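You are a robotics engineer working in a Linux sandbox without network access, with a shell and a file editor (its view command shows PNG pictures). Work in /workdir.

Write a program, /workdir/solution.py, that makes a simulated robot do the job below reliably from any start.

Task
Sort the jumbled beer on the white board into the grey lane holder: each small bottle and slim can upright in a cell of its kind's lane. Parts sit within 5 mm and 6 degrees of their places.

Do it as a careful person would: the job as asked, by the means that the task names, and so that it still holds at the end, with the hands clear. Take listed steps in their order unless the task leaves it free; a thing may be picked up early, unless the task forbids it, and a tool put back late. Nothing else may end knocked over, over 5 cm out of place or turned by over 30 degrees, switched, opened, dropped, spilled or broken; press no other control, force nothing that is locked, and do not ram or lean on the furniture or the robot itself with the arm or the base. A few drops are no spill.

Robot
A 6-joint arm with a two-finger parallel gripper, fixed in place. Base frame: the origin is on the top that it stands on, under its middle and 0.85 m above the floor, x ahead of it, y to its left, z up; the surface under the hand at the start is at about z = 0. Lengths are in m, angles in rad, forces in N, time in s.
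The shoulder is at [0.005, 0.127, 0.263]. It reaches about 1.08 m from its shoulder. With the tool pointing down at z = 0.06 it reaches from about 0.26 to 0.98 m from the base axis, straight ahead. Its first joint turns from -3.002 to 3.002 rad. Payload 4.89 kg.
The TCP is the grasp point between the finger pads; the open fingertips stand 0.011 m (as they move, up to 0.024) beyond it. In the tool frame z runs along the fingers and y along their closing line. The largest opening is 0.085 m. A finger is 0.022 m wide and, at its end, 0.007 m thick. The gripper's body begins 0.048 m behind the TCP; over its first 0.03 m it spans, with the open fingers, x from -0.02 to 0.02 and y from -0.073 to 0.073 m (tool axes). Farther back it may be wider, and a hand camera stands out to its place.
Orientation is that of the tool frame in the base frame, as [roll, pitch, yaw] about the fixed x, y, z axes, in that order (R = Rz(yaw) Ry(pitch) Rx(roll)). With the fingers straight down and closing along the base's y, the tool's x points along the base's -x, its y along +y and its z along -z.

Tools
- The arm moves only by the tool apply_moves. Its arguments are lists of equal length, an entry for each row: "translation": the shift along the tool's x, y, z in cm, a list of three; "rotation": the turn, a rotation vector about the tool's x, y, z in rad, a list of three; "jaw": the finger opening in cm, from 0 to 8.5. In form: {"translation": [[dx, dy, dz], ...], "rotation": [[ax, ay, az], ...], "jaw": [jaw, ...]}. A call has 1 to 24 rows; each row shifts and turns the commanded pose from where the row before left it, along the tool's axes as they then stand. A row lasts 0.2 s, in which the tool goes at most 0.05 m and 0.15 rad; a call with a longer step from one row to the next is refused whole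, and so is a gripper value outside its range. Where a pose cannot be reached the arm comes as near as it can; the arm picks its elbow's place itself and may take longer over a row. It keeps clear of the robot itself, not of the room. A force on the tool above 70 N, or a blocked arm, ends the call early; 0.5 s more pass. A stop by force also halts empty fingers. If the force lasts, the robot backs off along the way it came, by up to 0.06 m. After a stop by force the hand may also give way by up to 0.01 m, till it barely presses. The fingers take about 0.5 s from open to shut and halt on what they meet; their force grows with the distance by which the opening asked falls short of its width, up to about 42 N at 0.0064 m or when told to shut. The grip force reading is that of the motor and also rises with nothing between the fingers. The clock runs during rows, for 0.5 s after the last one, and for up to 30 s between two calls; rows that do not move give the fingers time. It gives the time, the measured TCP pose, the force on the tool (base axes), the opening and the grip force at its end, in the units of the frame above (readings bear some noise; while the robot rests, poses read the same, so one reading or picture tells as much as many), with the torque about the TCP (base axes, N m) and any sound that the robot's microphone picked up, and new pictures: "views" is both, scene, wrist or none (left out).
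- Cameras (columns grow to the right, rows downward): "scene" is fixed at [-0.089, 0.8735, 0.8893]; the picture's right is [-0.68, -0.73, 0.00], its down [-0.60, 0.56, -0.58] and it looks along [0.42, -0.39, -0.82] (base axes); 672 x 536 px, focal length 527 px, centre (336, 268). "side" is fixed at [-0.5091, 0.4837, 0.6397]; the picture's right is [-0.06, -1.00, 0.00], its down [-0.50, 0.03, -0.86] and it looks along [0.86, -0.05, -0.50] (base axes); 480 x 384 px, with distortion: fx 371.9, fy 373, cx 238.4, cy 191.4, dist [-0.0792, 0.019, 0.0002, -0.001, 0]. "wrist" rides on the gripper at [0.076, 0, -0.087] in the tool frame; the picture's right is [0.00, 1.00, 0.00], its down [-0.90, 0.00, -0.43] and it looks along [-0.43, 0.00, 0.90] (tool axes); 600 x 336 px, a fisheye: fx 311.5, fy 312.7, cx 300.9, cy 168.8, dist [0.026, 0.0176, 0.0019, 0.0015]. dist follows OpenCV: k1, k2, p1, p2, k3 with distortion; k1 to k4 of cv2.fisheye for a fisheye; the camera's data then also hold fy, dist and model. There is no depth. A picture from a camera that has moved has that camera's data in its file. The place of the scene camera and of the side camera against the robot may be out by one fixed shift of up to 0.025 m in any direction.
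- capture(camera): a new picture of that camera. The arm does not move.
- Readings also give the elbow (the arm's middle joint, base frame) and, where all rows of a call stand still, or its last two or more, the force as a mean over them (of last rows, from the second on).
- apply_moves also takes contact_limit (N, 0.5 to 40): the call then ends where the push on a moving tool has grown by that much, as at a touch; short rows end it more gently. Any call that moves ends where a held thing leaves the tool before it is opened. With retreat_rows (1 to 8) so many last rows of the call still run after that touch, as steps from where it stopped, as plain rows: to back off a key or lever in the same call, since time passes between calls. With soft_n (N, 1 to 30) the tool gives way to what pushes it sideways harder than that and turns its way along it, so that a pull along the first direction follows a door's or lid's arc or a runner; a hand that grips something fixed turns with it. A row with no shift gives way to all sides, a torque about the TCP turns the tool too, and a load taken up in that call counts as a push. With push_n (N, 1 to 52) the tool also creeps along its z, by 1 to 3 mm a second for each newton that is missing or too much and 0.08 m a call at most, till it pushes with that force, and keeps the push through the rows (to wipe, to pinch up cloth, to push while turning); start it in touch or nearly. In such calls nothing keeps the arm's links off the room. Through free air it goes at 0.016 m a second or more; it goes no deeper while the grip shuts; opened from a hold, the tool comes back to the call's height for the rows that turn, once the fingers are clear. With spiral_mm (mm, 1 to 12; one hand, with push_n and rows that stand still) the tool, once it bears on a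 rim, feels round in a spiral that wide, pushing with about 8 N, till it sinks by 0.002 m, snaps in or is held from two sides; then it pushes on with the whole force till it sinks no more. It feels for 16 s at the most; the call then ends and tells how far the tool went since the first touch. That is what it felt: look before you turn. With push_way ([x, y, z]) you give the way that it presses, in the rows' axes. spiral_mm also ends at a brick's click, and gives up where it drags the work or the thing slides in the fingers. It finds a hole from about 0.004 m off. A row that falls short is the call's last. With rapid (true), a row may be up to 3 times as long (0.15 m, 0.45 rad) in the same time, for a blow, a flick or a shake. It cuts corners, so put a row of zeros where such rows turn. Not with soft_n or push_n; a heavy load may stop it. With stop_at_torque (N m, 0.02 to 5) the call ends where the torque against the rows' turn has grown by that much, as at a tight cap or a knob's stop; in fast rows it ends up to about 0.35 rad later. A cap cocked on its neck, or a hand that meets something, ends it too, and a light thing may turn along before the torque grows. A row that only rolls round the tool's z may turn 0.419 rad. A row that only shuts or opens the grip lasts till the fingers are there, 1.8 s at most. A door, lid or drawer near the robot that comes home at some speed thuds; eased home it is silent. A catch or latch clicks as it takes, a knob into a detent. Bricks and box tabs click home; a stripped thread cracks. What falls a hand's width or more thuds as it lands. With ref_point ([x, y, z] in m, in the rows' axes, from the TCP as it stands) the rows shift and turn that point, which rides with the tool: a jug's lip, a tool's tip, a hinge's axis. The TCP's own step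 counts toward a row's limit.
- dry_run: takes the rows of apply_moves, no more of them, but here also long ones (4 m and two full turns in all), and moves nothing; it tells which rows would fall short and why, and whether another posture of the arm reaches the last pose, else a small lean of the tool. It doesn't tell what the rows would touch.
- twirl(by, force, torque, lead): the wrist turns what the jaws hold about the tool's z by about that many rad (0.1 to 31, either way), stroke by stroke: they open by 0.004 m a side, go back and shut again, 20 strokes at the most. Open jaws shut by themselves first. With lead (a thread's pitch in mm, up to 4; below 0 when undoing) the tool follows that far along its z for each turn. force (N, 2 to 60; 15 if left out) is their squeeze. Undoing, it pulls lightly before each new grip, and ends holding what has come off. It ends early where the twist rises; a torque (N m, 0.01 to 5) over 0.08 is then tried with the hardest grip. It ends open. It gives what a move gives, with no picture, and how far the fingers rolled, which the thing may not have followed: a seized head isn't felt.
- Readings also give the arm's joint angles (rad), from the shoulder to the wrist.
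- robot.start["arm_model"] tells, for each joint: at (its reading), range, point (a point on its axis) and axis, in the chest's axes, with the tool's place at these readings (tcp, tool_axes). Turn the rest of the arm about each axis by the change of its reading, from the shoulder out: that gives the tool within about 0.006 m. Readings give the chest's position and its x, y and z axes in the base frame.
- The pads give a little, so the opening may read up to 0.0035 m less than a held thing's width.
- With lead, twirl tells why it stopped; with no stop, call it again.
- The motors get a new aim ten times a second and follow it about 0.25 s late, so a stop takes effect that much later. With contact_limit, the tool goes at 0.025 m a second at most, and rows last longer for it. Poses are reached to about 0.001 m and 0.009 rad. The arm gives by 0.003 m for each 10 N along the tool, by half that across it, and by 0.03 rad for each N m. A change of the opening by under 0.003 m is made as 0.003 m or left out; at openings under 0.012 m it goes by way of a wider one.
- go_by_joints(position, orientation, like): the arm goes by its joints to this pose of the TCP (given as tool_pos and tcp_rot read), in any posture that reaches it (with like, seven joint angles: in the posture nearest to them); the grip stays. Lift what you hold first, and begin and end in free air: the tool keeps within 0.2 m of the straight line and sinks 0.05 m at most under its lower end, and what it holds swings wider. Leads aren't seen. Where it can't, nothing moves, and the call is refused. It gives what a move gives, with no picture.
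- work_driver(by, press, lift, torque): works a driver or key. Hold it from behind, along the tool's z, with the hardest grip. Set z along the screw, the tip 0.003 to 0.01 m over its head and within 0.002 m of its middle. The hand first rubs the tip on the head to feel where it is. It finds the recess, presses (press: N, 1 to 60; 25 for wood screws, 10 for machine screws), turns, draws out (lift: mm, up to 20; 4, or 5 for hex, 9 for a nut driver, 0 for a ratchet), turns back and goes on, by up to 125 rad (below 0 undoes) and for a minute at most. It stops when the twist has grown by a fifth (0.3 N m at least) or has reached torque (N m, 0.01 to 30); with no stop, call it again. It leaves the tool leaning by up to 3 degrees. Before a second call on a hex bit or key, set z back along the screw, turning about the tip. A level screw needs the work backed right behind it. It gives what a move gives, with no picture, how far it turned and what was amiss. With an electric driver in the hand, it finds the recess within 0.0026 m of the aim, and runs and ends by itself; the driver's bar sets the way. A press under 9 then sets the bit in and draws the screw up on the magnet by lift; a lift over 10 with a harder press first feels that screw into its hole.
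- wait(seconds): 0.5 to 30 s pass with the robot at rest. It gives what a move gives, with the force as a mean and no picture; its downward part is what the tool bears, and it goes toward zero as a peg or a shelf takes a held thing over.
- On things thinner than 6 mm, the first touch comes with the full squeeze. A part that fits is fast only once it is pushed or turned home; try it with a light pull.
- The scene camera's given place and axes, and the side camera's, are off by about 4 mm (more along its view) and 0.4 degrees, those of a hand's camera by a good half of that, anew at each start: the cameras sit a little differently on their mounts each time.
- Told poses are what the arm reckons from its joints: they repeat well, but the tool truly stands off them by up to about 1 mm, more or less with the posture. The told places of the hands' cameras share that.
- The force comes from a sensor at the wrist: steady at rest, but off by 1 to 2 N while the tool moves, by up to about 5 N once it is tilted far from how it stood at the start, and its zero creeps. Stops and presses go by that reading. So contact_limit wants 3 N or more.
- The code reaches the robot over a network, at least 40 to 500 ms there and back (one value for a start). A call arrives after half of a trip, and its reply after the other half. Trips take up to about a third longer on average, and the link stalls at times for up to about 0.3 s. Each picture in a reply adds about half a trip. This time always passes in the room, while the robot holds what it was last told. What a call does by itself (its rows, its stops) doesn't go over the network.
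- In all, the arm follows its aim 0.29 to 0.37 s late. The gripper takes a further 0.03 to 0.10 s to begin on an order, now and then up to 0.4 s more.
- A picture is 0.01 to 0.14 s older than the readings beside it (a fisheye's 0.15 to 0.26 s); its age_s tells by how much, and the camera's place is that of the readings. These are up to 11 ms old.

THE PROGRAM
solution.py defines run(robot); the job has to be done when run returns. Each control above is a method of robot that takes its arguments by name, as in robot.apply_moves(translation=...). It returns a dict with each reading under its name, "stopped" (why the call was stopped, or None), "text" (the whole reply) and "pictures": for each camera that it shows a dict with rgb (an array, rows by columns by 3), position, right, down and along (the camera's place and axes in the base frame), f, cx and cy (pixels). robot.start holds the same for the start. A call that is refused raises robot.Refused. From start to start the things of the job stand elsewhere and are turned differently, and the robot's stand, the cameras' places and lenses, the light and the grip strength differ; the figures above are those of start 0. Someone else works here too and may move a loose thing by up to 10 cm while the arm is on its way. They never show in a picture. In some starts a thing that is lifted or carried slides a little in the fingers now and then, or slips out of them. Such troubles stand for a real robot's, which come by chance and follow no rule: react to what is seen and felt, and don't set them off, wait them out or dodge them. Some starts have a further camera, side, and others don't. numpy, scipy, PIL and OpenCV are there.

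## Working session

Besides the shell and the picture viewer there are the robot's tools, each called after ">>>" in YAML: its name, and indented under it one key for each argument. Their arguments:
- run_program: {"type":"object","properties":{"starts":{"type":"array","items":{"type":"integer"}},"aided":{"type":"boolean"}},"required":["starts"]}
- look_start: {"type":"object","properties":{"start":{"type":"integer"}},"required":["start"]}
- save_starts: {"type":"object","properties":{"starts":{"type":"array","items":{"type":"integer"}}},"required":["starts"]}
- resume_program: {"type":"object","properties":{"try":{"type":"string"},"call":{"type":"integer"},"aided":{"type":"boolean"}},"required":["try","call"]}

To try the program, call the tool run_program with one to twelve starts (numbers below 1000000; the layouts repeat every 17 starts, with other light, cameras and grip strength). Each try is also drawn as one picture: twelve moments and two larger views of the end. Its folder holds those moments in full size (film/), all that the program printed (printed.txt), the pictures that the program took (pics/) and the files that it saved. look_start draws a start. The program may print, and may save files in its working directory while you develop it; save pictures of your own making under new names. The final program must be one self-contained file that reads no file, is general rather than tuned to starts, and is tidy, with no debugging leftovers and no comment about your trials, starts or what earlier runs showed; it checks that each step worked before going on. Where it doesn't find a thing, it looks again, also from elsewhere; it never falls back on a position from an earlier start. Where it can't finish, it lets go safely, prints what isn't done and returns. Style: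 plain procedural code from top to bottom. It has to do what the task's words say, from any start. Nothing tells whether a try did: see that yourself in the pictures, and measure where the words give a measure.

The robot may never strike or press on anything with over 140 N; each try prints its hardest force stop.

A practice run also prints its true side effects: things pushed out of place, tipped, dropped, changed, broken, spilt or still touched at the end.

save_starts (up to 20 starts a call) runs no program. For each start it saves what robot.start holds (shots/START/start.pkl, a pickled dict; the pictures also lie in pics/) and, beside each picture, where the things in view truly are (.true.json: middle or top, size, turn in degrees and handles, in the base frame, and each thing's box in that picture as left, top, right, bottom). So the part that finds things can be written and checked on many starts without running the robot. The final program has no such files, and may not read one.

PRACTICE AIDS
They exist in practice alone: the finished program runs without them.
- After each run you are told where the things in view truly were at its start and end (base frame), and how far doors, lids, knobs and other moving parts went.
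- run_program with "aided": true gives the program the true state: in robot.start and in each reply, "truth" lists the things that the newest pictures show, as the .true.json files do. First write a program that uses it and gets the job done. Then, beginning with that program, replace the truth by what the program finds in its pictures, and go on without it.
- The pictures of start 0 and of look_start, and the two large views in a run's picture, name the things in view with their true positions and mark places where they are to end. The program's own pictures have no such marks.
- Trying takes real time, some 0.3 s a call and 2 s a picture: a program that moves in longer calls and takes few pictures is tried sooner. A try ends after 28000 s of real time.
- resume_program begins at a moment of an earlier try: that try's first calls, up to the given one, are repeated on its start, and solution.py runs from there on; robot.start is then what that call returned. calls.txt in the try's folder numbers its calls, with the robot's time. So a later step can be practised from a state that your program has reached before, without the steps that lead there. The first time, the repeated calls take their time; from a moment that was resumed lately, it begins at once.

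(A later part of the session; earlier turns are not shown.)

>>> run_program:
  starts: [0,3,10,7]
  aided: true

```text
start 0: the program ran to its end; ended at 1335 s after 546 calls; force stops 0; side effects: none; picture: runs/010_start0/film.png
truly, at the start (base frame, m): small pilsner bottle middle [0.436, 0.207, 0.097], turned -150.0 degrees; small pilsner bottle middle [0.346, 0.127, 0.097], turned -103.0 degrees; small pilsner bottle middle [0.422, 0.845, 0.097], turned 169.0 degrees; small pilsner bottle middle [0.354, 0.741, 0.097], turned -9.0 degrees; slim wheat can middle [0.442, 0.735, 0.076], turned -150.0 degrees; slim wheat can middle [0.259, 0.21, 0.076], turned -103.0 degrees; slim wheat can middle [0.424, 0.472, 0.035], turned 174.0 degrees; slim wheat can middle [0.174, 0.175, 0.035], turned -172.0 degrees; slim wheat can middle [0.302, 0.82, 0.035], turned 93.0 degrees; slim wheat can middle [0.436, 0.125, 0.076], turned 85.0 degrees; slim lager can middle [0.349, 0.212, 0.076], turned -150.0 degrees; slim lager can middle [0.256, 0.126, 0.076], turned -103.0 degrees; slim lager can middle [0.262, 0.738, 0.076], turned -56.0 degrees; slim lager can middle [0.436, 0.627, 0.035], turned 6.0 degrees; slim lager can middle [0.436, 0.32, 0.035], turned -9.0 degrees; slim lager can middle [0.172, 0.777, 0.035], turned 173.0 degrees
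truly, at the end (base frame, m): small pilsner bottle middle [0.198, 0.577, 0.101], turned -150.0 degrees; small pilsner bottle middle [0.263, 0.64, 0.1], turned -88.0 degrees; small pilsner bottle middle [0.198, 0.64, 0.101], turned 169.0 degrees; small pilsner bottle middle [0.261, 0.578, 0.1], turned -9.0 degrees; slim wheat can middle [0.197, 0.444, 0.08], turned -150.0 degrees; slim wheat can middle [0.26, 0.443, 0.08], turned -118.0 degrees; slim wheat can middle [0.198, 0.508, 0.08], turned 156.0 degrees; slim wheat can middle [0.324, 0.507, 0.08], turned -113.0 degrees; slim wheat can middle [0.262, 0.507, 0.08], turned -66.0 degrees; slim wheat can middle [0.325, 0.444, 0.08], turned 100.0 degrees; slim lager can middle [0.325, 0.309, 0.08], turned -150.0 degrees; slim lager can middle [0.197, 0.311, 0.08], turned -73.0 degrees; slim lager can middle [0.326, 0.373, 0.08], turned -56.0 degrees; slim lager can middle [0.197, 0.372, 0.08], turned 97.0 degrees; slim lager can middle [0.261, 0.31, 0.08], turned 54.0 degrees; slim lager can middle [0.262, 0.372, 0.08], turned -162.0 degrees
15 of 16 cells hold an upright item of their lane's kind.
Not done: the wheat at [0.195 0.888 0.067] is not in a cell of its lane.

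start 3: the program ran to its end; ended at 1453 s after 651 calls; force stops 0; side effects: none; picture: runs/010_start3/film.png
truly, at the start (base frame, m): small pilsner bottle middle [0.547, 0.137, 0.088], turned -13.0 degrees; small pilsner bottle middle [0.335, 0.145, 0.097], turned -89.0 degrees; small pilsner bottle middle [0.417, 0.87, 0.095], turned 86.0 degrees; small pilsner bottle middle [0.354, 0.741, 0.097], turned -9.0 degrees; slim wheat can middle [0.442, 0.735, 0.076], turned -150.0 degrees; slim wheat can middle [0.259, 0.21, 0.076], turned -103.0 degrees; slim wheat can middle [0.424, 0.472, 0.035], turned 174.0 degrees; slim wheat can middle [0.174, 0.175, 0.035], turned -172.0 degrees; slim wheat can middle [0.302, 0.82, 0.035], turned 93.0 degrees; slim wheat can middle [0.436, 0.125, 0.076], turned 85.0 degrees; slim lager can middle [0.541, 0.302, 0.067], turned -172.0 degrees; slim lager can middle [0.256, 0.126, 0.076], turned -103.0 degrees; slim lager can middle [0.262, 0.738, 0.076], turned -56.0 degrees; slim lager can middle [0.436, 0.627, 0.035], turned 6.0 degrees; slim lager can middle [0.436, 0.32, 0.035], turned -9.0 degrees; slim lager can middle [0.172, 0.777, 0.035], turned 173.0 degrees
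truly, at the end (base frame, m): small pilsner bottle middle [0.262, 0.577, 0.1], turned 3.0 degrees; small pilsner bottle middle [0.198, 0.64, 0.101], turned -134.0 degrees; small pilsner bottle middle [0.261, 0.641, 0.1], turned 101.0 degrees; small pilsner bottle middle [0.198, 0.576, 0.101], turned -9.0 degrees; slim wheat can middle [0.261, 0.444, 0.08], turned -165.0 degrees; slim wheat can middle [0.197, 0.444, 0.08], turned -103.0 degrees; slim wheat can middle [0.198, 0.506, 0.08], turned 143.0 degrees; slim wheat can middle [0.262, 0.508, 0.08], turned -38.0 degrees; slim wheat can middle [0.327, 0.507, 0.08], turned -141.0 degrees; slim wheat can middle [0.327, 0.443, 0.08], turned -170.0 degrees; slim lager can middle [0.326, 0.31, 0.08], turned -128.0 degrees; slim lager can middle [0.198, 0.309, 0.08], turned -73.0 degrees; slim lager can middle [0.326, 0.372, 0.08], turned -40.0 degrees; slim lager can middle [0.263, 0.373, 0.08], turned 37.0 degrees; slim lager can middle [0.261, 0.31, 0.08], turned 68.0 degrees; slim lager can middle [0.197, 0.373, 0.08], turned -170.0 degrees
Looking again: the holder has moved
Looking again: a wheat is not where it was
Looking again: a wheat is not where it was
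14 of 16 cells hold an upright item of their lane's kind.
Not done: the wheat at [0.195 0.887 0.067] is not in a cell of its lane.
Not done: no item was found for 1 of the cells.

start 10: the program ran to its end; ended at 3038 s after 1329 calls; force stops 0; side effects: none; picture: runs/010_start10/film.png
truly, at the start (base frame, m): small pilsner bottle middle [0.436, 0.207, 0.097], turned -150.0 degrees; small pilsner bottle middle [0.346, 0.127, 0.097], turned -103.0 degrees; small pilsner bottle middle [0.454, 0.87, 0.095], turned -14.0 degrees; small pilsner bottle middle [0.354, 0.741, 0.097], turned -9.0 degrees; slim wheat can middle [0.442, 0.735, 0.076], turned -150.0 degrees; slim wheat can middle [0.259, 0.21, 0.076], turned -103.0 degrees; slim wheat can middle [0.424, 0.472, 0.035], turned 174.0 degrees; slim wheat can middle [0.174, 0.175, 0.035], turned -172.0 degrees; slim wheat can middle [0.302, 0.82, 0.035], turned 93.0 degrees; slim wheat can middle [0.436, 0.116, 0.076], turned 131.0 degrees; slim lager can middle [0.349, 0.212, 0.076], turned -150.0 degrees; slim lager can middle [0.256, 0.126, 0.076], turned -103.0 degrees; slim lager can middle [0.262, 0.738, 0.076], turned -56.0 degrees; slim lager can middle [0.436, 0.627, 0.035], turned 6.0 degrees; slim lager can middle [0.436, 0.32, 0.035], turned -9.0 degrees; slim lager can middle [0.172, 0.777, 0.035], turned 173.0 degrees
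truly, at the end (base frame, m): small pilsner bottle middle [0.196, 0.576, 0.1], turned -151.0 degrees; small pilsner bottle middle [0.26, 0.577, 0.1], turned -73.0 degrees; small pilsner bottle middle [0.26, 0.64, 0.1], turned 1.0 degrees; small pilsner bottle middle [0.196, 0.64, 0.101], turned -54.0 degrees; slim wheat can middle [0.171, 0.42, 0.068], turned -116.0 degrees; slim wheat can middle [0.213, 0.494, 0.054], turned 177.0 degrees; slim wheat can middle [0.32, 0.761, 0.076], turned 158.0 degrees; slim wheat can middle [0.326, 0.443, 0.08], turned -83.0 degrees; slim wheat can middle [0.262, 0.445, 0.08], turned -158.0 degrees; slim wheat can middle [0.325, 0.508, 0.08], turned -169.0 degrees; slim lager can middle [0.322, 0.309, 0.08], turned -150.0 degrees; slim lager can middle [0.199, 0.31, 0.08], turned -73.0 degrees; slim lager can middle [0.324, 0.372, 0.08], turned -55.0 degrees; slim lager can middle [0.196, 0.373, 0.08], turned 97.0 degrees; slim lager can middle [0.259, 0.31, 0.08], turned 52.0 degrees; slim lager can middle [0.259, 0.372, 0.08], turned -172.0 degrees
Looking again: stopped in row 12: the held thing left the tool; the commanded pose is now the measured one
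Looking again: stopped in row 9: the held thing left the tool; the commanded pose is now the measured one
Looking again: the wheat has slipped out of the fingers
Looking again: a wheat is not where it was
Looking again: a wheat is not where it was
Looking again: the wheat has slipped out of the fingers
Looking again: the wheat is not where it was
Looking again: the hand touched something
Looking again: the hand touched something
Looking again: the hand touched something
Looking again: the hand touched something
Looking again: the hand touched something
Looking again: the hand touched something
Looking again: the hand touched something
Looking again: the hand touched something
13 of 16 cells hold an upright item of their lane's kind.
Not done: the wheat at [0.321 0.761 0.076] is not in a cell of its lane.
Not done: the wheat at [0.215 0.495 0.057] is not in a cell of its lane.
Not done: the wheat at [0.196 0.885 0.067] is not in a cell of its lane.

start 7: the program ran to its end; ended at 1115 s after 560 calls; force stops 0; side effects: none; picture: runs/010_start7/film.png
truly, at the start (base frame, m): small pilsner bottle middle [0.548, 0.257, 0.088], turned -23.0 degrees; small pilsner bottle middle [0.342, 0.118, 0.097], turned 33.0 degrees; small pilsner bottle middle [0.439, 0.82, 0.097], turned -56.0 degrees; small pilsner bottle middle [0.548, 0.696, 0.088], turned -149.0 degrees; slim wheat can middle [0.442, 0.735, 0.076], turned -150.0 degrees; slim wheat can middle [0.259, 0.21, 0.076], turned -103.0 degrees; slim wheat can middle [0.424, 0.472, 0.035], turned 174.0 degrees; slim wheat can middle [0.174, 0.175, 0.035], turned -172.0 degrees; slim wheat can middle [0.302, 0.82, 0.035], turned 93.0 degrees; slim wheat can middle [0.567, 0.123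, 0.067], turned -121.0 degrees; slim lager can middle [0.349, 0.212, 0.076], turned -150.0 degrees; slim lager can middle [0.256, 0.126, 0.076], turned -103.0 degrees; slim lager can middle [0.262, 0.738, 0.076], turned -56.0 degrees; slim lager can middle [0.436, 0.627, 0.035], turned 6.0 degrees; slim lager can middle [0.436, 0.32, 0.035], turned -9.0 degrees; slim lager can middle [0.172, 0.777, 0.035], turned 173.0 degrees
truly, at the end (base frame, m): small pilsner bottle middle [0.262, 0.578, 0.1], turned -38.0 degrees; small pilsner bottle middle [0.198, 0.64, 0.101], turned 18.0 degrees; small pilsner bottle middle [0.198, 0.576, 0.101], turned -56.0 degrees; small pilsner bottle middle [0.262, 0.64, 0.1], turned -179.0 degrees; slim wheat can middle [0.197, 0.508, 0.08], turned -150.0 degrees; slim wheat can middle [0.26, 0.444, 0.08], turned -58.0 degrees; slim wheat can middle [0.197, 0.444, 0.08], turned 37.0 degrees; slim wheat can middle [0.325, 0.507, 0.08], turned -37.0 degrees; slim wheat can middle [0.261, 0.506, 0.08], turned -155.0 degrees; slim wheat can middle [0.325, 0.443, 0.08], turned -92.0 degrees; slim lager can middle [0.325, 0.31, 0.08], turned -150.0 degrees; slim lager can middle [0.197, 0.31, 0.08], turned -73.0 degrees; slim lager can middle [0.325, 0.372, 0.08], turned -56.0 degrees; slim lager can middle [0.262, 0.31, 0.08], turned 38.0 degrees; slim lager can middle [0.197, 0.373, 0.08], turned 67.0 degrees; slim lager can middle [0.262, 0.372, 0.08], turned -177.0 degrees
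15 of 16 cells hold an upright item of their lane's kind.
Not done: the wheat at [0.194 0.886 0.067] is not in a cell of its lane.
```

```bash
cd /workdir; cut -c1-200 runs/010_start0/log.txt | head -120
```

```text
0.0 #0 spot 0.48 [0.277 0.472 0.   ] 0.0
10.8 #3 spot 0.58 [0.259 0.472 0.   ] 0.0
64.4 #33 SURVEY 16 sorted 0 holder [0.2615 0.4763] -0.0015 mount [ 2.6 -1.9 -1.7 -4.1  1.6  2. ] cpu 16
64.4 #33      new wheat [0.2586 0.2104 0.076 ] [0. 0. 1.] sc 0.232 err [-0.4  0.4  0. ] tilt 0/0 
64.4 #33      new wheat [0.436  0.1248 0.076 ] [0. 0. 1.] sc 0.209 err [-0.  -0.2  0. ] tilt 0/0 
64.4 #33      new wheat [0.302  0.8212 0.036 ] [1.   0.06 0.  ] sc 0.207 err [-0.   1.2  1. ] tilt 90/90 
64.4 #33      new wheat [0.4421 0.7356 0.076 ] [0. 0. 1.] sc 0.198 err [0.1 0.6 0. ] tilt 0/0 
64.4 #33      new lager [0.2552 0.1271 0.076 ] [0. 0. 1.] sc 0.193 err [-0.8  1.1  0. ] tilt 0/0 
64.4 #33      new wheat [0.4242 0.4719 0.036 ] [0.11 0.99 0.  ] sc 0.183 err [ 0.2 -0.1  1. ] tilt 90/90 
64.4 #33      new lager [0.1727 0.7794 0.036 ] [-0.12 -0.99  0.  ] sc 0.180 err [0.7 2.4 1. ] tilt 90/90 
64.4 #33      new lager [0.3487 0.2126 0.076 ] [0. 0. 1.] sc 0.177 err [-0.3  0.6  0. ] tilt 0/0 
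64.4 #33      new bottle [0.422  0.8465 0.0965] [0. 0. 1.] sc 0.175 err [-0.   1.5 -0.5] tilt 0/0 
64.4 #33      new lager [0.2618 0.74   0.076 ] [0. 0. 1.] sc 0.173 err [-0.2  2.   0. ] tilt 0/0 
64.4 #33      new bottle [0.3543 0.7426 0.0965] [0. 0. 1.] sc 0.172 err [ 0.3  1.6 -0.5] tilt 0/0 
64.4 #33      new bottle [0.3456 0.1275 0.0965] [0. 0. 1.] sc 0.171 err [-0.4  0.5 -0.5] tilt 0/0 
64.4 #33      new bottle [0.436  0.2075 0.0965] [0. 0. 1.] sc 0.168 err [-0.   0.5 -0.5] tilt 0/0 
64.4 #33      new lager [0.4356 0.3214 0.036 ] [-0.16 -0.99  0.  ] sc 0.153 err [-0.4  1.4  1. ] tilt 90/90 
64.4 #33      new lager [0.4377 0.6291 0.036 ] [ 0.09 -1.    0.  ] sc 0.147 err [1.7 2.1 1. ] tilt 90/90 
64.4 #33      new wheat [0.1745 0.1742 0.036 ] [-0.14  0.99  0.  ] sc 0.146 err [ 0.5 -0.8  1. ] tilt 90/90 
64.4 #33 PLAN lager [0.4377 0.6291 0.036 ] lean 1.57 g [-1.48  0.    0.7 ] -> [0.4402 0.625 ] [ 0.26  0.   -0.87] cost 1.2   cpu 0
99.8 #40   item 1 moved 1.3 like 0.179 104 err [0.6 1.4 1. ] tilt 90/90 
109.2 #44   item 1 moved 1.2 like 0.180 81 err [0.7 1.8 1. ] tilt 90/90 
109.2 #44   item 2 moved 0.4 like 0.192 184 err [0.7 1.6 1. ] tilt 90/90 
118.7 #48   load same w 0.0527 err [0.1 1.8 0.5] tilt 90/90 
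135.2 #53   load [-2.1  1.1  0.9] w 0.0527 err [0.3 1.3 0.6] tilt 1/0 
142.8 #55   feel False left 0.4 [0.5, -0.8, -1.7] [0.12, 0.09, 0.1]
149.2 #57 PLAN lager [0.4411 0.6249 0.076 ] lean 0.00 g [1.57 0.   0.  ] -> [0.1974 0.374 ] [ 1.57  0.   -0.  ] cost 0.0   cpu 1
158.3 #62   item 1 moved 1.5 like 0.173 94 err [0.1 0.8 0. ] tilt 0/0 
163.7 #65   item 1 moved 0.2 like 0.178 98 err [0.4 0.9 0. ] tilt 0/0 
163.7 #65   item 2 moved 0.1 like 0.187 192 err [0.2 0.8 0. ] tilt 0/0 
172.4 #69   load [-2.2  0.4 -0.3] w 0.0527 err [-0.4  1.7 -0. ] tilt 1/0 
178.9 #71   load same w 0.0527 err [-0.1  1.6  0.5] tilt 1/0 
186.0 #73   feel False left 0.6 [-0.9, 0.1, -2.2] [-0.02, -0.12, 0.02]
191.2 #76   item 1 moved 2.1 like 0.189 94 err [1.1 0.4 0. ] tilt 0/0 
191.2 #76 PLAN wheat [0.4242 0.4719 0.036 ] lean 1.57 g [ 1.46 -0.    0.7 ] -> [0.44  0.475] [ 2.09  0.   -0.87] cost 1.2   cpu 1
197.9 #80   item 1 moved 0.3 like 0.196 104 err [0.1 0.2 1. ] tilt 90/90 
207.5 #84   item 1 moved 0.4 like 0.217 87 err [ 0.3 -0.2  1. ] tilt 90/90 
207.5 #84   item 2 moved 0.1 like 0.221 191 err [ 0.2 -0.1  1. ] tilt 90/90 
217.2 #88   load same w 0.0527 err [ 0.5 -0.5  1.4] tilt 90/90 
227.0 #91   load [-2.3  0.4  2.1] w 0.0527 err [-0.2  0.4  0.8] tilt 1/0 
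234.6 #93   feel False left 1.0 [-3.1, 3.2, -1.5] [-0.44, -0.36, -0.11]
240.9 #95 PLAN wheat [0.4397 0.476  0.076 ] lean 0.00 g [1.31 0.   0.  ] -> [0.1976 0.508 ] [ 1.31  0.   -0.  ] cost 0.0   cpu 1
247.1 #99   item 1 moved 1.9 like 0.212 94 err [-0.   0.5  0. ] tilt 0/0 
252.5 #102   item 1 moved 0.1 like 0.220 98 err [0.1 0.5 0. ] tilt 0/0 
252.5 #102   item 2 moved 0.1 like 0.232 192 err [0.  0.5 0. ] tilt 0/0 
261.4 #106   load same w 0.0527 err [ 0.5 -0.   0.8] tilt 0/0 
266.6 #108   load same w 0.0527 err [0.9 0.3 0.2] tilt 0/0 
273.9 #110   feel False left 0.3 [-0.6, 0.5, -2.1] [-0.05, -0.09, 0.0]
279.1 #113   item 1 moved 0.2 like 0.226 94 err [-0.3  0.9  0. ] tilt 0/0 
279.1 #113 PLAN lager [0.1727 0.7794 0.036 ] lean 1.57 g [-1.69  0.35  0.3 ] -> [0.1855 0.7754] [ 0.52 -0.   -1.27] cost 4.0   cpu 1
294.7 #119   item 1 moved 2.0 like 0.181 104 err [2.2 2.  1. ] tilt 90/90 
304.9 #123   item 1 moved 2.7 like 0.181 100 err [0.9 2.  1. ] tilt 90/90 
304.9 #123   item 2 moved 1.1 like 0.200 204 err [1.5 2.  1. ] tilt 90/90 
314.5 #127   load same w 0.0533 err [0.  1.3 0.6] tilt 90/90 
333.0 #132   load [-1.9  1.  -0.1] w 0.0533 err [-0.5  0.8  0.2] tilt 1/0 
340.5 #134   feel False left 0.4 [-0.5, 0.1, 1.5] [-0.06, 0.17, -0.08]
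347.3 #136 PLAN lager [0.1856 0.7755 0.076 ] lean 0.00 g [3.14 0.   0.  ] -> [0.2614 0.3739] [ 3.14  0.   -0.  ] cost 0.8   cpu 1
359.8 #141   item 1 moved 1.2 like 0.154 94 err [0.5 2.2 0. ] tilt 0/0 
365.1 #144   item 1 moved 0.6 like 0.166 98 err [0.2 1.7 0. ] tilt 0/0 
365.1 #144   item 2 moved 0.2 like 0.173 192 err [0.3 1.9 0. ] tilt 0/0 
374.0 #148   load same w 0.0533 err [0.2 1.2 0.2] tilt 0/1 
384.9 #152   load same w 0.0533 err [ 0.8  1.5 -0.9] tilt 0/1 
392.3 #154   feel False left 0.1 [-1.2, 0.3, -2.1] [-0.04, -0.18, 0.0]
397.5 #157   item 1 moved 1.2 like 0.183 94 err [0.3 1.4 0. ] tilt 0/0 
397.5 #157 PLAN bottle [0.436  0.2075 0.0965] lean 0.00 g [-1.57  0.    0.  ] -> [0.1977 0.5788] [-1.57  0.   -0.  ] cost 0.0   cpu 1
416.9 #164   item 1 moved 0.6 like 0.169 144 err [-0.2  1.1 -0.5] tilt 0/0 
421.0 #167   item 1 moved 0.2 like 0.165 142 err [-0.3  1.3 -0.5] tilt 0/0 
421.0 #167   item 2 moved 0.1 like 0.175 286 err [-0.3  1.2 -0.5] tilt 0/0 
429.8 #171   load same w 0.0291 err [-0.2  1.1  0.4] tilt 0/0 
444.2 #175   load same w 0.0291 err [-0.1  1.7 -0.3] tilt 0/0 
451.3 #177   feel False left 0.1 [-1.1, 0.2, -2.1] [-0.04, -0.18, 0.02]
455.9 #180   item 1 moved 0.5 like 0.192 144 err [-0.5  1.5 -0.5] tilt 0/0 
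455.9 #180 PLAN lager [0.4356 0.3214 0.036 ] lean 1.57 g [ 1.41  0.   -0.1 ] -> [0.4398 0.325 ] [1.57 0.   1.47] cost 1.1   cpu 1
468.6 #185   item 1 moved 0.8 like 0.147 102 err [-0.9  1.7  1. ] tilt 90/90 
478.1 #189   item 1 moved 0.7 like 0.170 117 err [-0.8  1.3  1. ] tilt 90/90 
478.1 #189   item 2 moved 0.1 like 0.171 219 err [-0.8  1.3  1. ] tilt 90/90 
487.8 #193   load same w 0.0524 err [0.9 0.5 0.9] tilt 90/90 
496.4 #196   load [ 2.4  0.3 -0.5] w 0.0524 err [0.1 1.3 2. ] tilt 1/0 
503.5 #198   feel False left 1.7 [-0.7, 1.7, 3.7] [0.14, -0.03, -0.04]
510.1 #200 PLAN lager [0.4396 0.3255 0.076 ] lean 0.00 g [1.57 0.   0.  ] -> [0.2613 0.3107] [ 1.57  0.   -0.  ] cost 0.1   cpu 0
515.8 #204   item 1 moved 1.0 like 0.167 94 err [-0.2  0.5  0. ] tilt 0/0 
521.2 #207   item 1 moved 0.2 like 0.164 98 err [-0.4  0.6  0. ] tilt 0/0 
521.2 #207   item 2 moved 0.1 like 0.178 192 err [-0.3  0.6  0. ] tilt 0/0 
530.1 #211   load same w 0.0527 err [-0.1  0.5  0.5] tilt 0/0 
534.5 #213   load same w 0.0527 err [0.2 0.6 0.2] tilt 1/1 
541.8 #215   feel False left 0.2 [-1.2, 0.6, -2.3] [-0.09, -0.17, 0.0]
547.0 #218   item 1 moved 0.8 like 0.194 94 err [0.3 0.9 0. ] tilt 0/0 
547.0 #218 PLAN bottle [0.422  0.8465 0.0965] lean 0.00 g [ 1.57  0.   -0.2 ] -> [0.1978 0.642 ] [ 1.57  0.   -0.2 ] cost 1.6   cpu 2
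557.6 #223   item 1 moved 1.4 like 0.203 150 err [ 0.3  0.1 -0.5] tilt 0/0 
561.6 #226   item 1 moved 0.3 like 0.206 150 err [ 0.3  0.4 -0.5] tilt 0/0 
561.6 #226   item 2 moved 0.2 like 0.214 300 err [ 0.3  0.2 -0.5] tilt 0/0 
570.3 #230   load same w 0.0288 err [0.1 0.5 0.4] tilt 0/0 
580.5 #233   load same w 0.0288 err [0.6 0.7 0.4] tilt 0/0 
587.9 #235   feel False left 0.5 [-1.3, 0.5, -2.6] [-0.12, -0.24, -0.03]
592.6 #238   item 1 moved 0.3 like 0.173 104 err [-0.4  0.9 -0.5] tilt 0/0 
592.6 #238 PLAN bottle [0.3543 0.7426 0.0965] lean 0.00 g [ 0.26  0.   -0.  ] -> [0.2617 0.5787] [ 0.26  0.   -0.  ] cost 0.0   cpu 1
601.8 #243   item 1 moved 1.1 like 0.206 142 err [-0.5  0.8 -0.5] tilt 0/0 
605.9 #246   item 1 moved 0.2 like 0.201 142 err [-0.3  0.8 -0.5] tilt 0/0 
605.9 #246   item 2 moved 0.1 like 0.213 286 err [-0.4  0.8 -0.5] tilt 0/0 
614.8 #250   load same w 0.0288 err [-0.1  0.7  0.9] tilt 0/0 
619.4 #252   load same w 0.0288 err [-0.7 -0.   0.3] tilt 0/0 
626.7 #254   feel False left 0.7 [-0.8, 0.2, -2.3] [-0.02, -0.15, 0.0]
631.2 #257   item 1 moved 0.7 like 0.197 126 err [-0.2  0.7 -0.5] tilt 0/0 
631.2 #257 PLAN wheat [0.4421 0.7356 0.076 ] lean 0.00 g [1.57 0.   0.  ] -> [0.1975 0.4448] [ 1.57  0.   -0.  ] cost 0.0   cpu 3
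641.1 #261   item 1 moved 0.6 like 0.210 94 err [0.5 0.2 0. ] tilt 0/0 
646.4 #264   item 1 moved 0.3 like 0.221 98 err [0.5 0.5 0. ] tilt 0/0 
646.4 #264   item 2 moved 0.1 like 0.231 192 err [0.5 0.4 0. ] tilt 0/0 
655.4 #268   load same w 0.0533 err [0.9 0.4 0.7] tilt 0/0 
664.7 #271   load same w 0.0533 err [0.3 0.8 0.5] tilt 0/1 
671.9 #273   feel False left 0.5 [-0.1, 0.2, -2.2] [-0.01, -0.18, 0.0]
677.1 #276   item 1 moved 0.6 like 0.202 89 err [0.4 0.5 0. ] tilt 0/0 
677.1 #276 PLAN lager [0.2618 0.74   0.076 ] lean 0.00 g [ 0.  0. -0.] -> [0.3254 0.3738] [-0.  0. -0.] cost 0.1   cpu 3
688.7 #281   item 1 moved 1.4 like 0.210 94 err [-0.8  0.7  0. ] tilt 0/0 
694.0 #284   item 1 moved 0.5 like 0.215 98 err [-0.4  1.   0. ] tilt 0/0 
694.0 #284   item 2 moved 0.2 like 0.228 192 err [-0.5  0.9  0. ] tilt 0/0 
703.1 #288   load same w 0.0533 err [-0.3  0.5  0.7] tilt 0/0 
715.1 #292   load same w 0.0533 err [-0.4  0.3  0.5] tilt 0/1 
722.1 #294   feel False left 0.6 [-0.8, 0.5, -1.9] [-0.08, -0.13, 0.01]
727.4 #297   item 1 moved 0.2 like 0.173 87 err [-0.4  0.6  0. ] tilt 0/0 
727.4 #297 PLAN wheat [0.302  0.8212 0.036 ] lean 1.57 g [0.06 0.2  0.5 ] -> [0.3205 0.8052] [ 2.35  0.   -1.07] cost 1.7   cpu 1
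```

```bash
cd /workdir && grep -v -E "^[0-9.]+ #[0-9]+ +(item|load same)" runs/010_start10/log.txt | cut -c1-190 | sed -n '18,190p'
```

```text
62.7 #33      new lager [0.4379 0.32   0.036 ] [-0.15 -0.99  0.  ] sc 0.150 err [ 1.9 -0.   1. ] tilt 90/90 
62.7 #33      new wheat [0.1748 0.1736 0.036 ] [-0.14  0.99  0.  ] sc 0.134 err [ 0.8 -1.4  1. ] tilt 90/90 
62.7 #33 PLAN lager [0.438  0.6284 0.036 ] lean 1.57 g [-1.48  0.    0.7 ] -> [0.4399 0.6242] [ 0.26  0.   -0.87] cost 1.2   cpu 0
117.3 #48   load [0.1 1.1 2.8] w 0.0528 err [ 0.7  2.6 -0.6] tilt 89/90 
129.8 #51   load [-1.8 -0.1 -0.8] w 0.0528 err [ 0.2  1.  -0. ] tilt 2/0 
137.3 #53   feel False left 0.3 [1.3, -0.7, -1.3] [0.09, 0.22, 0.15]
143.7 #55 PLAN lager [0.4408 0.6246 0.076 ] lean 0.00 g [1.57 0.   0.  ] -> [0.1973 0.3728] [ 1.57  0.   -0.  ] cost 0.0   cpu 1
166.5 #67   load [ 0.6  0.3 15.4] w 0.0528 err [ 0.2 -1.   1.3] tilt 0/0 
166.5 #67   ANEW (array([0.1973, 0.3728]), array([1.57, 0.  , 0.01]), np.float64(0.0))
175.1 #70   load [1.8 1.3 6.2] w 0.0504 err [ 0.1 -1.3  2.9] tilt 1/1 
181.6 #72   feel False left 2.8 [0.5, -0.2, -2.8] [0.06, 0.05, 0.01]
186.6 #75 PLAN wheat [0.4246 0.4715 0.036 ] lean 1.57 g [ 1.47 -0.    0.7 ] -> [0.4399 0.4742] [ 2.09  0.   -0.87] cost 1.2   cpu 1
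212.5 #87   load [ 0.2  0.8 -1.2] w 0.0528 err [-0.2  0.9  3.3] tilt 89/90 
217.7 #89   STOP stopped in row 12: the held thing left the tool; the commanded pose is now the measured one
221.0 #89 UPSET in carry stopped in row 12: the held thing left the tool; the commanded pose is now the measured one [ 0.4406  0.471   0.1251  2.0192 -0.0067 -0.681 ] 0.0
276.1 #121 SURVEY 16 sorted 1 holder [0.2614 0.4752] -0.0002 mount [-1.7  0.1 -4.  -6.1  0.2 -4.4] cpu 18
276.1 #121      new wheat [0.4184 0.5321 0.036 ] [-0.34  0.94  0.  ] sc 0.151 err [0.4 0.1 0. ] tilt 90/90 
276.1 #121 PLAN lager [0.1727 0.7786 0.036 ] lean 1.57 g [-1.69  0.2   0.7 ] -> [0.1849 0.7742] [ 0.26 -0.   -0.87] cost 3.1   cpu 0
333.6 #136   load [0.1 2.  0.5] w 0.0528 err [0.8 0.4 1.4] tilt 89/90 
350.2 #140   load [-1.7 -1.7  0.4] w 0.0528 err [-1.7 -0.5  0.9] tilt 2/0 
357.5 #142   feel False left 1.2 [0.9, -0.3, -1.2] [0.11, 0.2, 0.14]
363.7 #144 PLAN lager [0.1844 0.7743 0.076 ] lean 0.00 g [ 0.  0. -0.] -> [0.2613 0.3728] [-0.  0. -0.] cost 0.0   cpu 1
398.3 #160   feel False left -0.0 [0.7, -0.7, -2.7] [0.09, 0.08, 0.02]
403.5 #163 PLAN wheat [0.4184 0.5321 0.036 ] lean 1.57 g [-1.22 -0.   -0.5 ] -> [0.4399 0.5942] [-1.05  0.    1.07] cost 1.5   cpu 0
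439.7 #179   load [2.6 0.  1.7] w 0.0528 err [-0.2  1.   0.9] tilt 1/0 
447.1 #181   feel False left 1.4 [1.9, 0.1, 0.4] [-0.02, 0.13, 0.1]
453.4 #183 PLAN wheat [0.4398 0.5936 0.076 ] lean 0.00 g [1.31 0.   0.  ] -> [0.1974 0.5068] [ 1.31  0.   -0.  ] cost 0.0   cpu 1
493.7 #200   feel False left 0.3 [0.6, -0.7, -2.9] [0.11, 0.09, 0.0]
498.9 #203 PLAN bottle [0.4363 0.2067 0.0965] lean 0.00 g [-1.57  0.    0.  ] -> [0.1974 0.5776] [-1.57  0.   -0.  ] cost 0.0   cpu 1
539.2 #219   load [ 0.3  0.3 -2. ] w 0.0293 err [0.4 1.  1.8] tilt 0/0 
546.1 #221   feel False left 2.3 [0.8, -0.3, -2.9] [0.08, 0.09, 0.0]
550.7 #224 PLAN lager [0.4378 0.3199 0.036 ] lean 1.57 g [ 1.41  0.   -0.1 ] -> [0.4398 0.3242] [1.57 0.   1.47] cost 1.1   cpu 1
591.1 #240   load [1.3 0.6 3.7] w 0.0524 err [-0.5  1.9  1.1] tilt 2/2 
598.2 #242   feel False left 1.6 [-0.4, -0.3, -0.9] [-0.25, -0.01, 0.0]
604.8 #244 PLAN lager [0.44   0.3237 0.076 ] lean 0.00 g [1.57 0.   0.  ] -> [0.2613 0.3096] [ 1.57  0.   -0.  ] cost 0.1   cpu 0
635.9 #259   feel False left -0.0 [0.8, -0.5, -2.2] [0.12, 0.05, 0.0]
641.1 #262 PLAN bottle [0.3546 0.7419 0.0965] lean 0.00 g [-0.52  0.   -0.  ] -> [0.1974 0.6408] [-1.31 -0.   -0.  ] cost 0.1   cpu 1
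670.8 #277   load [ 1.1  0.4 -1.9] w 0.0289 err [1.  1.7 2.1] tilt 0/0 
677.9 #279   feel False left 2.0 [1.2, -0.4, -2.5] [0.1, 0.15, -0.01]
682.5 #282 PLAN wheat [0.4424 0.7359 0.076 ] lean 0.00 g [1.57 0.   0.  ] -> [0.1974 0.4436] [ 1.57  0.   -0.  ] cost 0.0   cpu 4
728.4 #299   feel False left 0.4 [0.9, -0.1, -2.1] [0.03, 0.09, 0.0]
733.6 #302 PLAN lager [0.2621 0.7395 0.076 ] lean 0.00 g [ 0.  0. -0.] -> [0.3253 0.3728] [-0.  0. -0.] cost 0.1   cpu 4
777.8 #319   feel False left 0.3 [0.8, -0.4, -2.7] [0.05, 0.09, 0.01]
783.0 #322 PLAN wheat [0.302  0.8209 0.036 ] lean 1.57 g [0.05 0.2  0.5 ] -> [0.3199 0.8042] [ 2.36 -0.   -1.07] cost 1.7   cpu 1
810.0 #334   load [ 0.1  1.2 -0.9] w 0.0528 err [0.4 0.8 3. ] tilt 89/90 
828.0 #339   load [ 3.3 -0.9  5.7] w 0.0528 err [ 0.8 -1.3  0.4] tilt 0/0 
835.3 #341   feel False left 0.7 [0.7, 0.3, 0.3] [-0.08, 0.07, 0.07]
841.9 #343 PLAN wheat [0.3205 0.8045 0.076 ] lean 0.00 g [1.05 0.   0.  ] -> [0.2614 0.5068] [-0.  0. -0.] cost 0.2   cpu 0
871.0 #357   load [ 0.9  0.6 -1.8] w 0.0528 err [-0.6  0.4  2.6] tilt 0/0 
877.9 #359   feel False left 1.9 [0.6, -0.6, -2.6] [0.12, 0.06, -0.01]
883.1 #362 PLAN lager [0.3489 0.2117 0.076 ] lean 0.00 g [-2.36  0.   -0.  ] -> [0.3253 0.3096] [-2.36  0.   -0.  ] cost 3.1   cpu 3
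908.7 #374   STOP stopped in row 9: the held thing left the tool; the commanded pose is now the measured one
911.4 #374 UPSET in carry stopped in row 9: the held thing left the tool; the commanded pose is now the measured one [ 0.3504  0.2118  0.1735 -2.3526 -0.0016 -0.002 ] 0.0
965.0 #406 SURVEY 16 sorted 8 holder [0.2614 0.4752] -0.0002 mount [-1.7  0.1 -4.  -6.1  0.2 -4.4] cpu 17
965.0 #406      new lager [0.3495 0.2111 0.076 ] [0. 0. 1.] sc 0.196 err [-0.5 -0.9  0. ] tilt 0/0 
965.0 #406      new wheat [0.1956 0.8859 0.067 ] [0. 0. 1.] sc 0.102 err [ -2.4 245.9 -34. ] tilt 0/0 WRONGKIND
965.0 #406      gone wheat [0.1972 0.4431 0.08  ] [0. 0. 1.]
965.0 #406 PLAN lager [0.3495 0.2111 0.076 ] lean 0.00 g [-2.36  0.   -0.  ] -> [0.3253 0.3096] [-2.36  0.   -0.  ] cost 3.2   cpu 5
1020.1 #420   load [-0.4  0.4 -2.6] w 0.0532 err [ 2.  -0.   3.2] tilt 1/0 
1030.7 #424   feel False left 2.8 [1.2, -0.4, -2.2] [0.1, 0.13, 0.0]
1035.9 #427 PLAN wheat [0.2589 0.2094 0.076 ] lean 0.00 g [1.57 0.   0.  ] -> [0.1974 0.4436] [ 1.57  0.   -0.  ] cost 0.9   cpu 2
1083.2 #446   feel False left 37.2 [2.5, -0.5, -0.7] [0.05, 0.05, 0.03]
1090.0 #451   feel False left 37.0 [5.0, 0.3, -1.5] [0.1, -0.21, 0.0]
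1096.7 #456   feel False left 34.8 [4.6, -0.2, -1.9] [0.09, -0.18, 0.01]
1096.7 #456 UPSET in set_down the wheat has slipped out of the fingers [ 0.1946  0.4425  0.1712  1.5656  0.0046 -0.002 ] 0.0592
1147.5 #487 SURVEY 16 sorted 9 holder [0.2614 0.4752] -0.0002 mount [-1.7  0.1 -4.  -6.1  0.2 -4.4] cpu 17
1147.5 #487      new wheat [0.294  0.4506 0.0653] [-0.9   0.05  0.43] sc 0.193 err [1.  0.6 3.3] tilt 65/65 
1147.5 #487 PLAN wheat [0.1743 0.1738 0.036 ] lean 1.57 g [1.71 0.   0.7 ] -> [0.4098 0.2192] [-2.09  0.   -0.87] cost 3.2   cpu 2
1192.9 #500   load [-0.5  1.  -0. ] w 0.0528 err [-0.9  0.   2.9] tilt 88/90 
1192.9 #500   ANEW (array([0.4098, 0.2192]), array([-2.09,  0.  , -0.83]), np.float64(1.4))
1227.9 #510   feel False left 0.7 [1.0, 0.2, -3.5] [-0.14, 0.15, -0.1]
1234.3 #512 PLAN wheat [0.4096 0.2191 0.076 ] lean 0.00 g [ 0.  0. -0.] -> [0.3254 0.5068] [-0.  0. -0.] cost 0.2   cpu 0
1258.4 #524   load [ 1.4  0.8 -2. ] w 0.0528 err [-0.6  1.1  2.1] tilt 0/0 
1274.7 #529   feel False left 1.9 [1.5, -0.5, -1.9] [0.07, 0.18, 0.0]
1279.8 #532 PLAN lager [0.2544 0.1255 0.076 ] lean 0.00 g [0.26 0.   0.1 ] -> [0.1973 0.3096] [0.79 0.   0.1 ] cost 3.6   cpu 0
1305.3 #545   load [ 2.2  0.8 -0.5] w 0.0532 err [-1.4 -0.1  1.5] tilt 0/0 
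1312.3 #547   feel False left 1.4 [1.2, -0.8, -2.1] [0.09, 0.16, -0.02]
1317.5 #550 PLAN bottle [0.3458 0.1263 0.0965] lean 0.00 g [-1.05  0.    0.  ] -> [0.2614 0.5776] [-0.52 -0.   -0.  ] cost 0.2   cpu 1
1359.5 #568   feel False left 0.0 [1.6, -0.6, -2.3] [0.04, 0.24, 0.01]
1364.1 #571 PLAN wheat [0.4361 0.1157 0.076 ] lean 0.00 g [-1.57  0.    0.  ] -> [0.4248 0.1442] [-1.57  0.   -0.  ] cost 1.0   cpu 1
1385.8 #582   load [ 0.6  0.8 -2.3] w 0.0532 err [1.7 1.1 2.4] tilt 0/0 
1395.5 #586   feel False left 2.4 [1.0, -0.9, -2.4] [0.11, 0.14, 0.02]
1400.7 #589 PLAN bottle [0.4537 0.8702 0.095 ] lean 0.18 g [-1.57 -0.01  0.52] -> [0.2614 0.6408] [-1.31 -0.    0.7 ] cost 7.2   cpu 0
1411.7 #594 UPSET in check_room a wheat is not where it was [ 0.4561  0.8869  0.2196 -1.5738 -0.0014  0.516 ] 0.0852
1460.2 #624 SURVEY 16 sorted 12 holder [0.2614 0.4752] -0.0002 mount [-1.7  0.1 -4.  -6.1  0.2 -4.4] cpu 15
1460.2 #624 PLAN bottle [0.4536 0.8704 0.095 ] lean 0.18 g [-1.57 -0.01  0.52] -> [0.2614 0.6408] [-1.31 -0.    0.7 ] cost 7.2   cpu 1
1494.5 #631 UPSET in check_room a wheat is not where it was [ 0.4543  0.8874  0.2196 -1.5673 -0.0057  0.515 ] 0.0852
1542.7 #661 SURVEY 16 sorted 12 holder [0.2614 0.4752] -0.0002 mount [-1.7  0.1 -4.  -6.1  0.2 -4.4] cpu 16
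1542.7 #661 PLAN bottle [0.4536 0.8704 0.095 ] lean 0.18 g [-1.57 -0.01  0.52] -> [0.2614 0.6408] [-1.31 -0.    0.7 ] cost 7.2   cpu 1
1590.0 #675   load [ 2.   1.3 -1.9] w 0.0293 err [3.1 0.7 0.5] tilt 10/11 
1606.2 #680   feel False left 0.7 [3.0, -0.8, -1.8] [0.04, 0.14, 0.13]
1610.8 #682 PLAN wheat [0.2623 0.5064 0.08  ] lean 0.00 g [ 0.79  0.   -0.  ] -> [0.4399 0.5042] [ 0.79  0.   -0.  ] cost 7.6  ASIDE cpu 3
1656.2 #700   feel False left 0.2 [1.9, -0.4, -1.9] [0.06, 0.29, 0.0]
1661.3 #703 PLAN wheat [0.4234 0.1428 0.076 ] lean 0.00 g [ 0.  0. -0.] -> [0.2614 0.5068] [ 0.79  0.   -0.  ] cost 6.4   cpu 3
1684.1 #714   load [ 0.7  0.7 -2.1] w 0.0532 err [-0.8  0.9  1.6] tilt 0/0 
1705.2 #720   feel False left 2.1 [2.0, -0.5, -1.9] [0.09, 0.26, 0.01]
1710.3 #723 PLAN wheat [0.2621 0.5062 0.08  ] lean 0.00 g [ 0.79  0.   -0.  ] -> [0.4399 0.5942] [ 1.05  0.   -0.  ] cost 7.6  ASIDE cpu 2
1745.4 #739   feel False left 0.4 [2.1, -0.4, -1.8] [0.09, 0.28, 0.02]
1750.6 #742 PLAN wheat [0.3259 0.5067 0.08  ] lean 0.00 g [1.83 0.   0.  ] -> [0.4398 0.3992] [ 1.83  0.   -0.  ] cost 3.8  ASIDE cpu 2
1772.4 #753   load [ 1.4  0.6 -2.9] w 0.0528 err [-0.5 -1.7  2.5] tilt 0/0 
1785.5 #757   feel False left 2.3 [1.8, -0.6, -1.8] [0.08, 0.25, 0.01]
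1790.6 #760 PLAN wheat [0.2939 0.4507 0.0653] lean 1.13 g [3.23 0.32 0.03] -> [0.2899 0.7592] [ 2.62  0.   -1.07] cost 8.7   cpu 3
1820.2 #773   load [-1.3  1.3  2. ] w 0.0528 err [ 1.7 -0.4  3.2] tilt 65/65 
1832.1 #776   load [-2.1 -0.5  3.2] w 0.0528 err [ 0.3 -1.4 -0.4] tilt 2/1 
1839.5 #778   feel False left -0.1 [2.3, -0.2, 0.9] [-0.11, 0.12, 0.08]
1846.1 #780 PLAN wheat [0.2894 0.7586 0.076 ] lean 0.00 g [-1.31  0.    0.  ] -> [0.1974 0.4436] [-1.57  0.   -0.  ] cost 0.0   cpu 1
1878.0 #794   load [ 0.5  1.1 -1.3] w 0.0528 err [0.9 1.4 2.1] tilt 0/0 
1892.8 #799   feel False left 27.0 [3.8, -0.8, -1.4] [0.11, 0.27, -0.02]
1899.4 #804   feel False left 29.8 [6.2, -1.0, -1.1] [0.13, -0.01, -0.15]
1906.0 #809   feel False left 31.2 [3.7, -0.7, -1.1] [0.13, 0.32, -0.02]
1912.9 #814   feel False left 25.5 [5.3, -1.0, -0.9] [0.12, 0.14, -0.08]
1917.7 #819   STOP stopped in row 6: the held thing left the tool; the commanded pose is now the measured one
1919.6 #819   feel False left 19.4 [2.5, -0.8, 0.6] [0.09, 0.36, 0.0]
1919.6 #819 UPSET in set_down the wheat has slipped out of the fingers [ 0.1946  0.4402  0.1537 -1.5636 -0.0106  0.001 ] 0.0
1970.0 #850 SURVEY 16 sorted 11 holder [0.2614 0.4752] -0.0002 mount [-1.7  0.1 -4.  -6.1  0.2 -4.4] cpu 18
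1970.0 #850      new wheat [0.2455 0.4762 0.0736] [-0.61 -0.51  0.61] sc 0.219 err [0.5 0.2 2.6] tilt 52/53 
1970.0 #850      new bottle [0.2601 0.6401 0.1005] [0. 0. 1.] sc 0.180 err [ 0.1  0.1 -0.5] tilt 0/0 
1970.0 #850      gone bottle [0.2637 0.6422 0.1005] [0. 0. 1.]
1970.0 #850 PLAN wheat [0.1996 0.5066 0.08  ] lean 0.00 g [1.83 0.   0.  ] -> [0.3199 0.7592] [ 1.83  0.   -0.  ] cost 1.7  ASIDE cpu 2
2020.2 #864   load [-0.3  0.5  2.4] w 0.0528 err [ 0.3 -1.2  1.6] tilt 1/0 
2027.4 #866   feel False left 1.9 [2.2, -1.0, -1.2] [0.14, 0.29, 0.01]
2032.6 #869 PLAN wheat [0.2455 0.4762 0.0736] lean 0.91 g [0.57 0.16 0.17] -> [0.4098 0.1742] [1.05 0.   1.07] cost 3.6   cpu 1
2041.6 #874 UPSET in measure_item the wheat is not where it was [0.3002 0.4946 0.2253 0.5708 0.1565 0.164 ] 0.0852
2087.9 #904 SURVEY 16 sorted 10 holder [0.2614 0.4752] -0.0002 mount [-1.7  0.1 -4.  -6.1  0.2 -4.4] cpu 16
2087.9 #904      new wheat [0.2149 0.4939 0.0574] [-0.92 -0.29  0.28] sc 0.173 err [1.9 0.9 3.4] tilt 73/75 
2087.9 #904      gone wheat [0.2455 0.4762 0.0736] [-0.61 -0.51  0.61]
2087.9 #904 PLAN wheat [0.2149 0.4939 0.0574] lean 1.28 g [ 0.3   0.   -0.41] -> [0.4248 0.2342] [1.05 0.   0.87] cost 8.7   cpu 2
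2129.1 #914   feel False left 23.2 [2.8, -0.3, 2.4] [0.15, 0.44, 0.15]
2129.1 #914 UPSET in take the hand touched something [ 0.189   0.4865  0.0931  0.3091 -0.0033 -0.429 ] 0.0772
2178.9 #945 SURVEY 16 sorted 10 holder [0.2614 0.4752] -0.0002 mount [-1.7  0.1 -4.  -6.1  0.2 -4.4] cpu 15
2178.9 #945      new wheat [0.2151 0.494  0.0566] [-0.92 -0.28  0.26] sc 0.170 err [2.1 1.  2.6] tilt 75/75 
2178.9 #945      gone wheat [0.2117 0.4931 0.0566] [-0.92 -0.29  0.26]
2178.9 #945 PLAN wheat [0.2151 0.494  0.0566] lean 1.31 g [ 0.3   0.   -0.44] -> [0.4248 0.2342] [1.05 0.   0.87] cost 8.8   cpu 1
2218.5 #955   feel False left 23.4 [2.6, -0.7, 3.0] [0.16, 0.46, 0.15]
2218.5 #955 UPSET in take the hand touched something [ 0.1876  0.4868  0.0934  0.3088  0.0005 -0.433 ] 0.0772
2268.5 #986 SURVEY 16 sorted 10 holder [0.2614 0.4752] -0.0002 mount [-1.7  0.1 -4.  -6.1  0.2 -4.4] cpu 16
2268.5 #986      new wheat [0.2152 0.494  0.0567] [-0.92 -0.28  0.26] sc 0.170 err [2.2 1.  2.7] tilt 75/75 
2268.5 #986      gone wheat [0.2115 0.493  0.0567] [-0.92 -0.29  0.26]
2268.5 #986 PLAN wheat [0.2152 0.494  0.0567] lean 1.31 g [ 0.3   0.   -0.44] -> [0.4248 0.2342] [1.05 0.   0.87] cost 8.8   cpu 2
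2309.4 #996   feel False left 23.1 [2.7, -0.4, 2.9] [0.19, 0.45, 0.18]
2309.4 #996 UPSET in take the hand touched something [ 0.1884  0.4865  0.0928  0.3071 -0.0033 -0.431 ] 0.0772
2359.4 #1027 SURVEY 16 sorted 10 holder [0.2614 0.4752] -0.0002 mount [-1.7  0.1 -4.  -6.1  0.2 -4.4] cpu 16
2359.4 #1027      new wheat [0.2153 0.4941 0.0564] [-0.92 -0.28  0.25] sc 0.173 err [2.3 1.1 2.4] tilt 75/75 
2359.4 #1027      gone wheat [0.2117 0.4933 0.0564] [-0.92 -0.29  0.25]
2359.4 #1027 PLAN wheat [0.2153 0.4941 0.0564] lean 1.31 g [ 0.3   0.   -0.44] -> [0.4248 0.2342] [ 1.05 -0.    0.87] cost 8.9   cpu 2
2399.6 #1037   feel False left 23.0 [2.6, -0.2, 2.4] [0.17, 0.44, 0.16]
2399.6 #1037 UPSET in take the hand touched something [ 0.188   0.4869  0.0932  0.3025 -0.0024 -0.427 ] 0.0772
2449.4 #1068 SURVEY 16 sorted 10 holder [0.2614 0.4752] -0.0002 mount [-1.7  0.1 -4.  -6.1  0.2 -4.4] cpu 17
2449.4 #1068      new wheat [0.2153 0.494  0.0569] [-0.92 -0.28  0.26] sc 0.172 err [2.3 1.  2.9] tilt 75/75 
2449.4 #1068      gone wheat [0.2115 0.4931 0.0569] [-0.92 -0.29  0.26]
2449.4 #1068 PLAN wheat [0.2153 0.494  0.0569] lean 1.31 g [ 0.3   0.   -0.44] -> [0.4248 0.2342] [ 1.05 -0.    0.87] cost 8.6   cpu 2
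2492.1 #1078   feel False left 23.2 [2.3, 0.0, 2.5] [0.1, 0.4, 0.11]
2492.1 #1078 UPSET in take the hand touched something [ 0.1879  0.4865  0.0932  0.3033 -0.0005 -0.431 ] 0.0772
2541.9 #1109 SURVEY 16 sorted 10 holder [0.2614 0.4752] -0.0002 mount [-1.7  0.1 -4.  -6.1  0.2 -4.4] cpu 17
2541.9 #1109      new wheat [0.2153 0.4939 0.0567] [-0.92 -0.28  0.26] sc 0.173 err [2.3 0.9 2.7] tilt 75/75 
2541.9 #1109      gone wheat [0.2117 0.4931 0.0567] [-0.92 -0.29  0.26]
2541.9 #1109 PLAN wheat [0.2153 0.4939 0.0567] lean 1.31 g [ 0.3   0.   -0.44] -> [0.4248 0.2342] [ 1.05 -0.    0.87] cost 8.7   cpu 2
2583.8 #1119   feel False left 24.0 [2.5, -0.3, 2.4] [0.12, 0.42, 0.12]
2583.8 #1119 UPSET in take the hand touched something [ 0.1882  0.4864  0.0935  0.3041 -0.0033 -0.433 ] 0.0772
2633.5 #1150 SURVEY 16 sorted 10 holder [0.2614 0.4752] -0.0002 mount [-1.7  0.1 -4.  -6.1  0.2 -4.4] cpu 18
2633.5 #1150      new wheat [0.2153 0.4942 0.0563] [-0.93 -0.28  0.25] sc 0.173 err [2.3 1.2 2.3] tilt 75/75 
2633.5 #1150      gone wheat [0.212  0.4931 0.0563] [-0.92 -0.29  0.25]
2633.5 #1150 PLAN wheat [0.2153 0.4942 0.0563] lean 1.31 g [ 0.29  0.   -0.44] -> [0.4248 0.2342] [1.05 0.   0.87] cost 8.9   cpu 1
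2675.6 #1160   feel False left 23.4 [2.3, -0.4, 2.1] [0.14, 0.38, 0.12]
2675.6 #1160 UPSET in take the hand touched something [ 0.1881  0.4867  0.0935  0.2979 -0.0014 -0.431 ] 0.0772
2725.8 #1191 SURVEY 16 sorted 10 holder [0.2614 0.4752] -0.0002 mount [-1.7  0.1 -4.  -6.1  0.2 -4.4] cpu 18
2725.8 #1191      new wheat [0.215  0.4952 0.0568] [-0.93 -0.28  0.26] sc 0.177 err [2.  1.2 2.8] tilt 75/75 
2725.8 #1191      gone wheat [0.2116 0.4931 0.0568] [-0.92 -0.28  0.26]
2725.8 #1191 PLAN wheat [0.215  0.4952 0.0568] lean 1.31 g [ 0.29  0.   -0.44] -> [0.4248 0.2342] [ 1.05 -0.    0.87] cost 8.9   cpu 2
2769.2 #1201   feel False left 22.5 [2.9, -0.5, 2.8] [0.11, 0.47, 0.13]
2769.2 #1201 UPSET in take the hand touched something [ 0.1879  0.4882  0.0927  0.2963 -0.0005 -0.431 ] 0.0772
2818.9 #1232 SURVEY 16 sorted 10 holder [0.2614 0.4752] -0.0002 mount [-1.7  0.1 -4.  -6.1  0.2 -4.4] cpu 18
2818.9 #1232      new wheat [0.2151 0.4951 0.0569] [-0.93 -0.28  0.26] sc 0.175 err [2.1 1.1 2.9] tilt 75/75 
```

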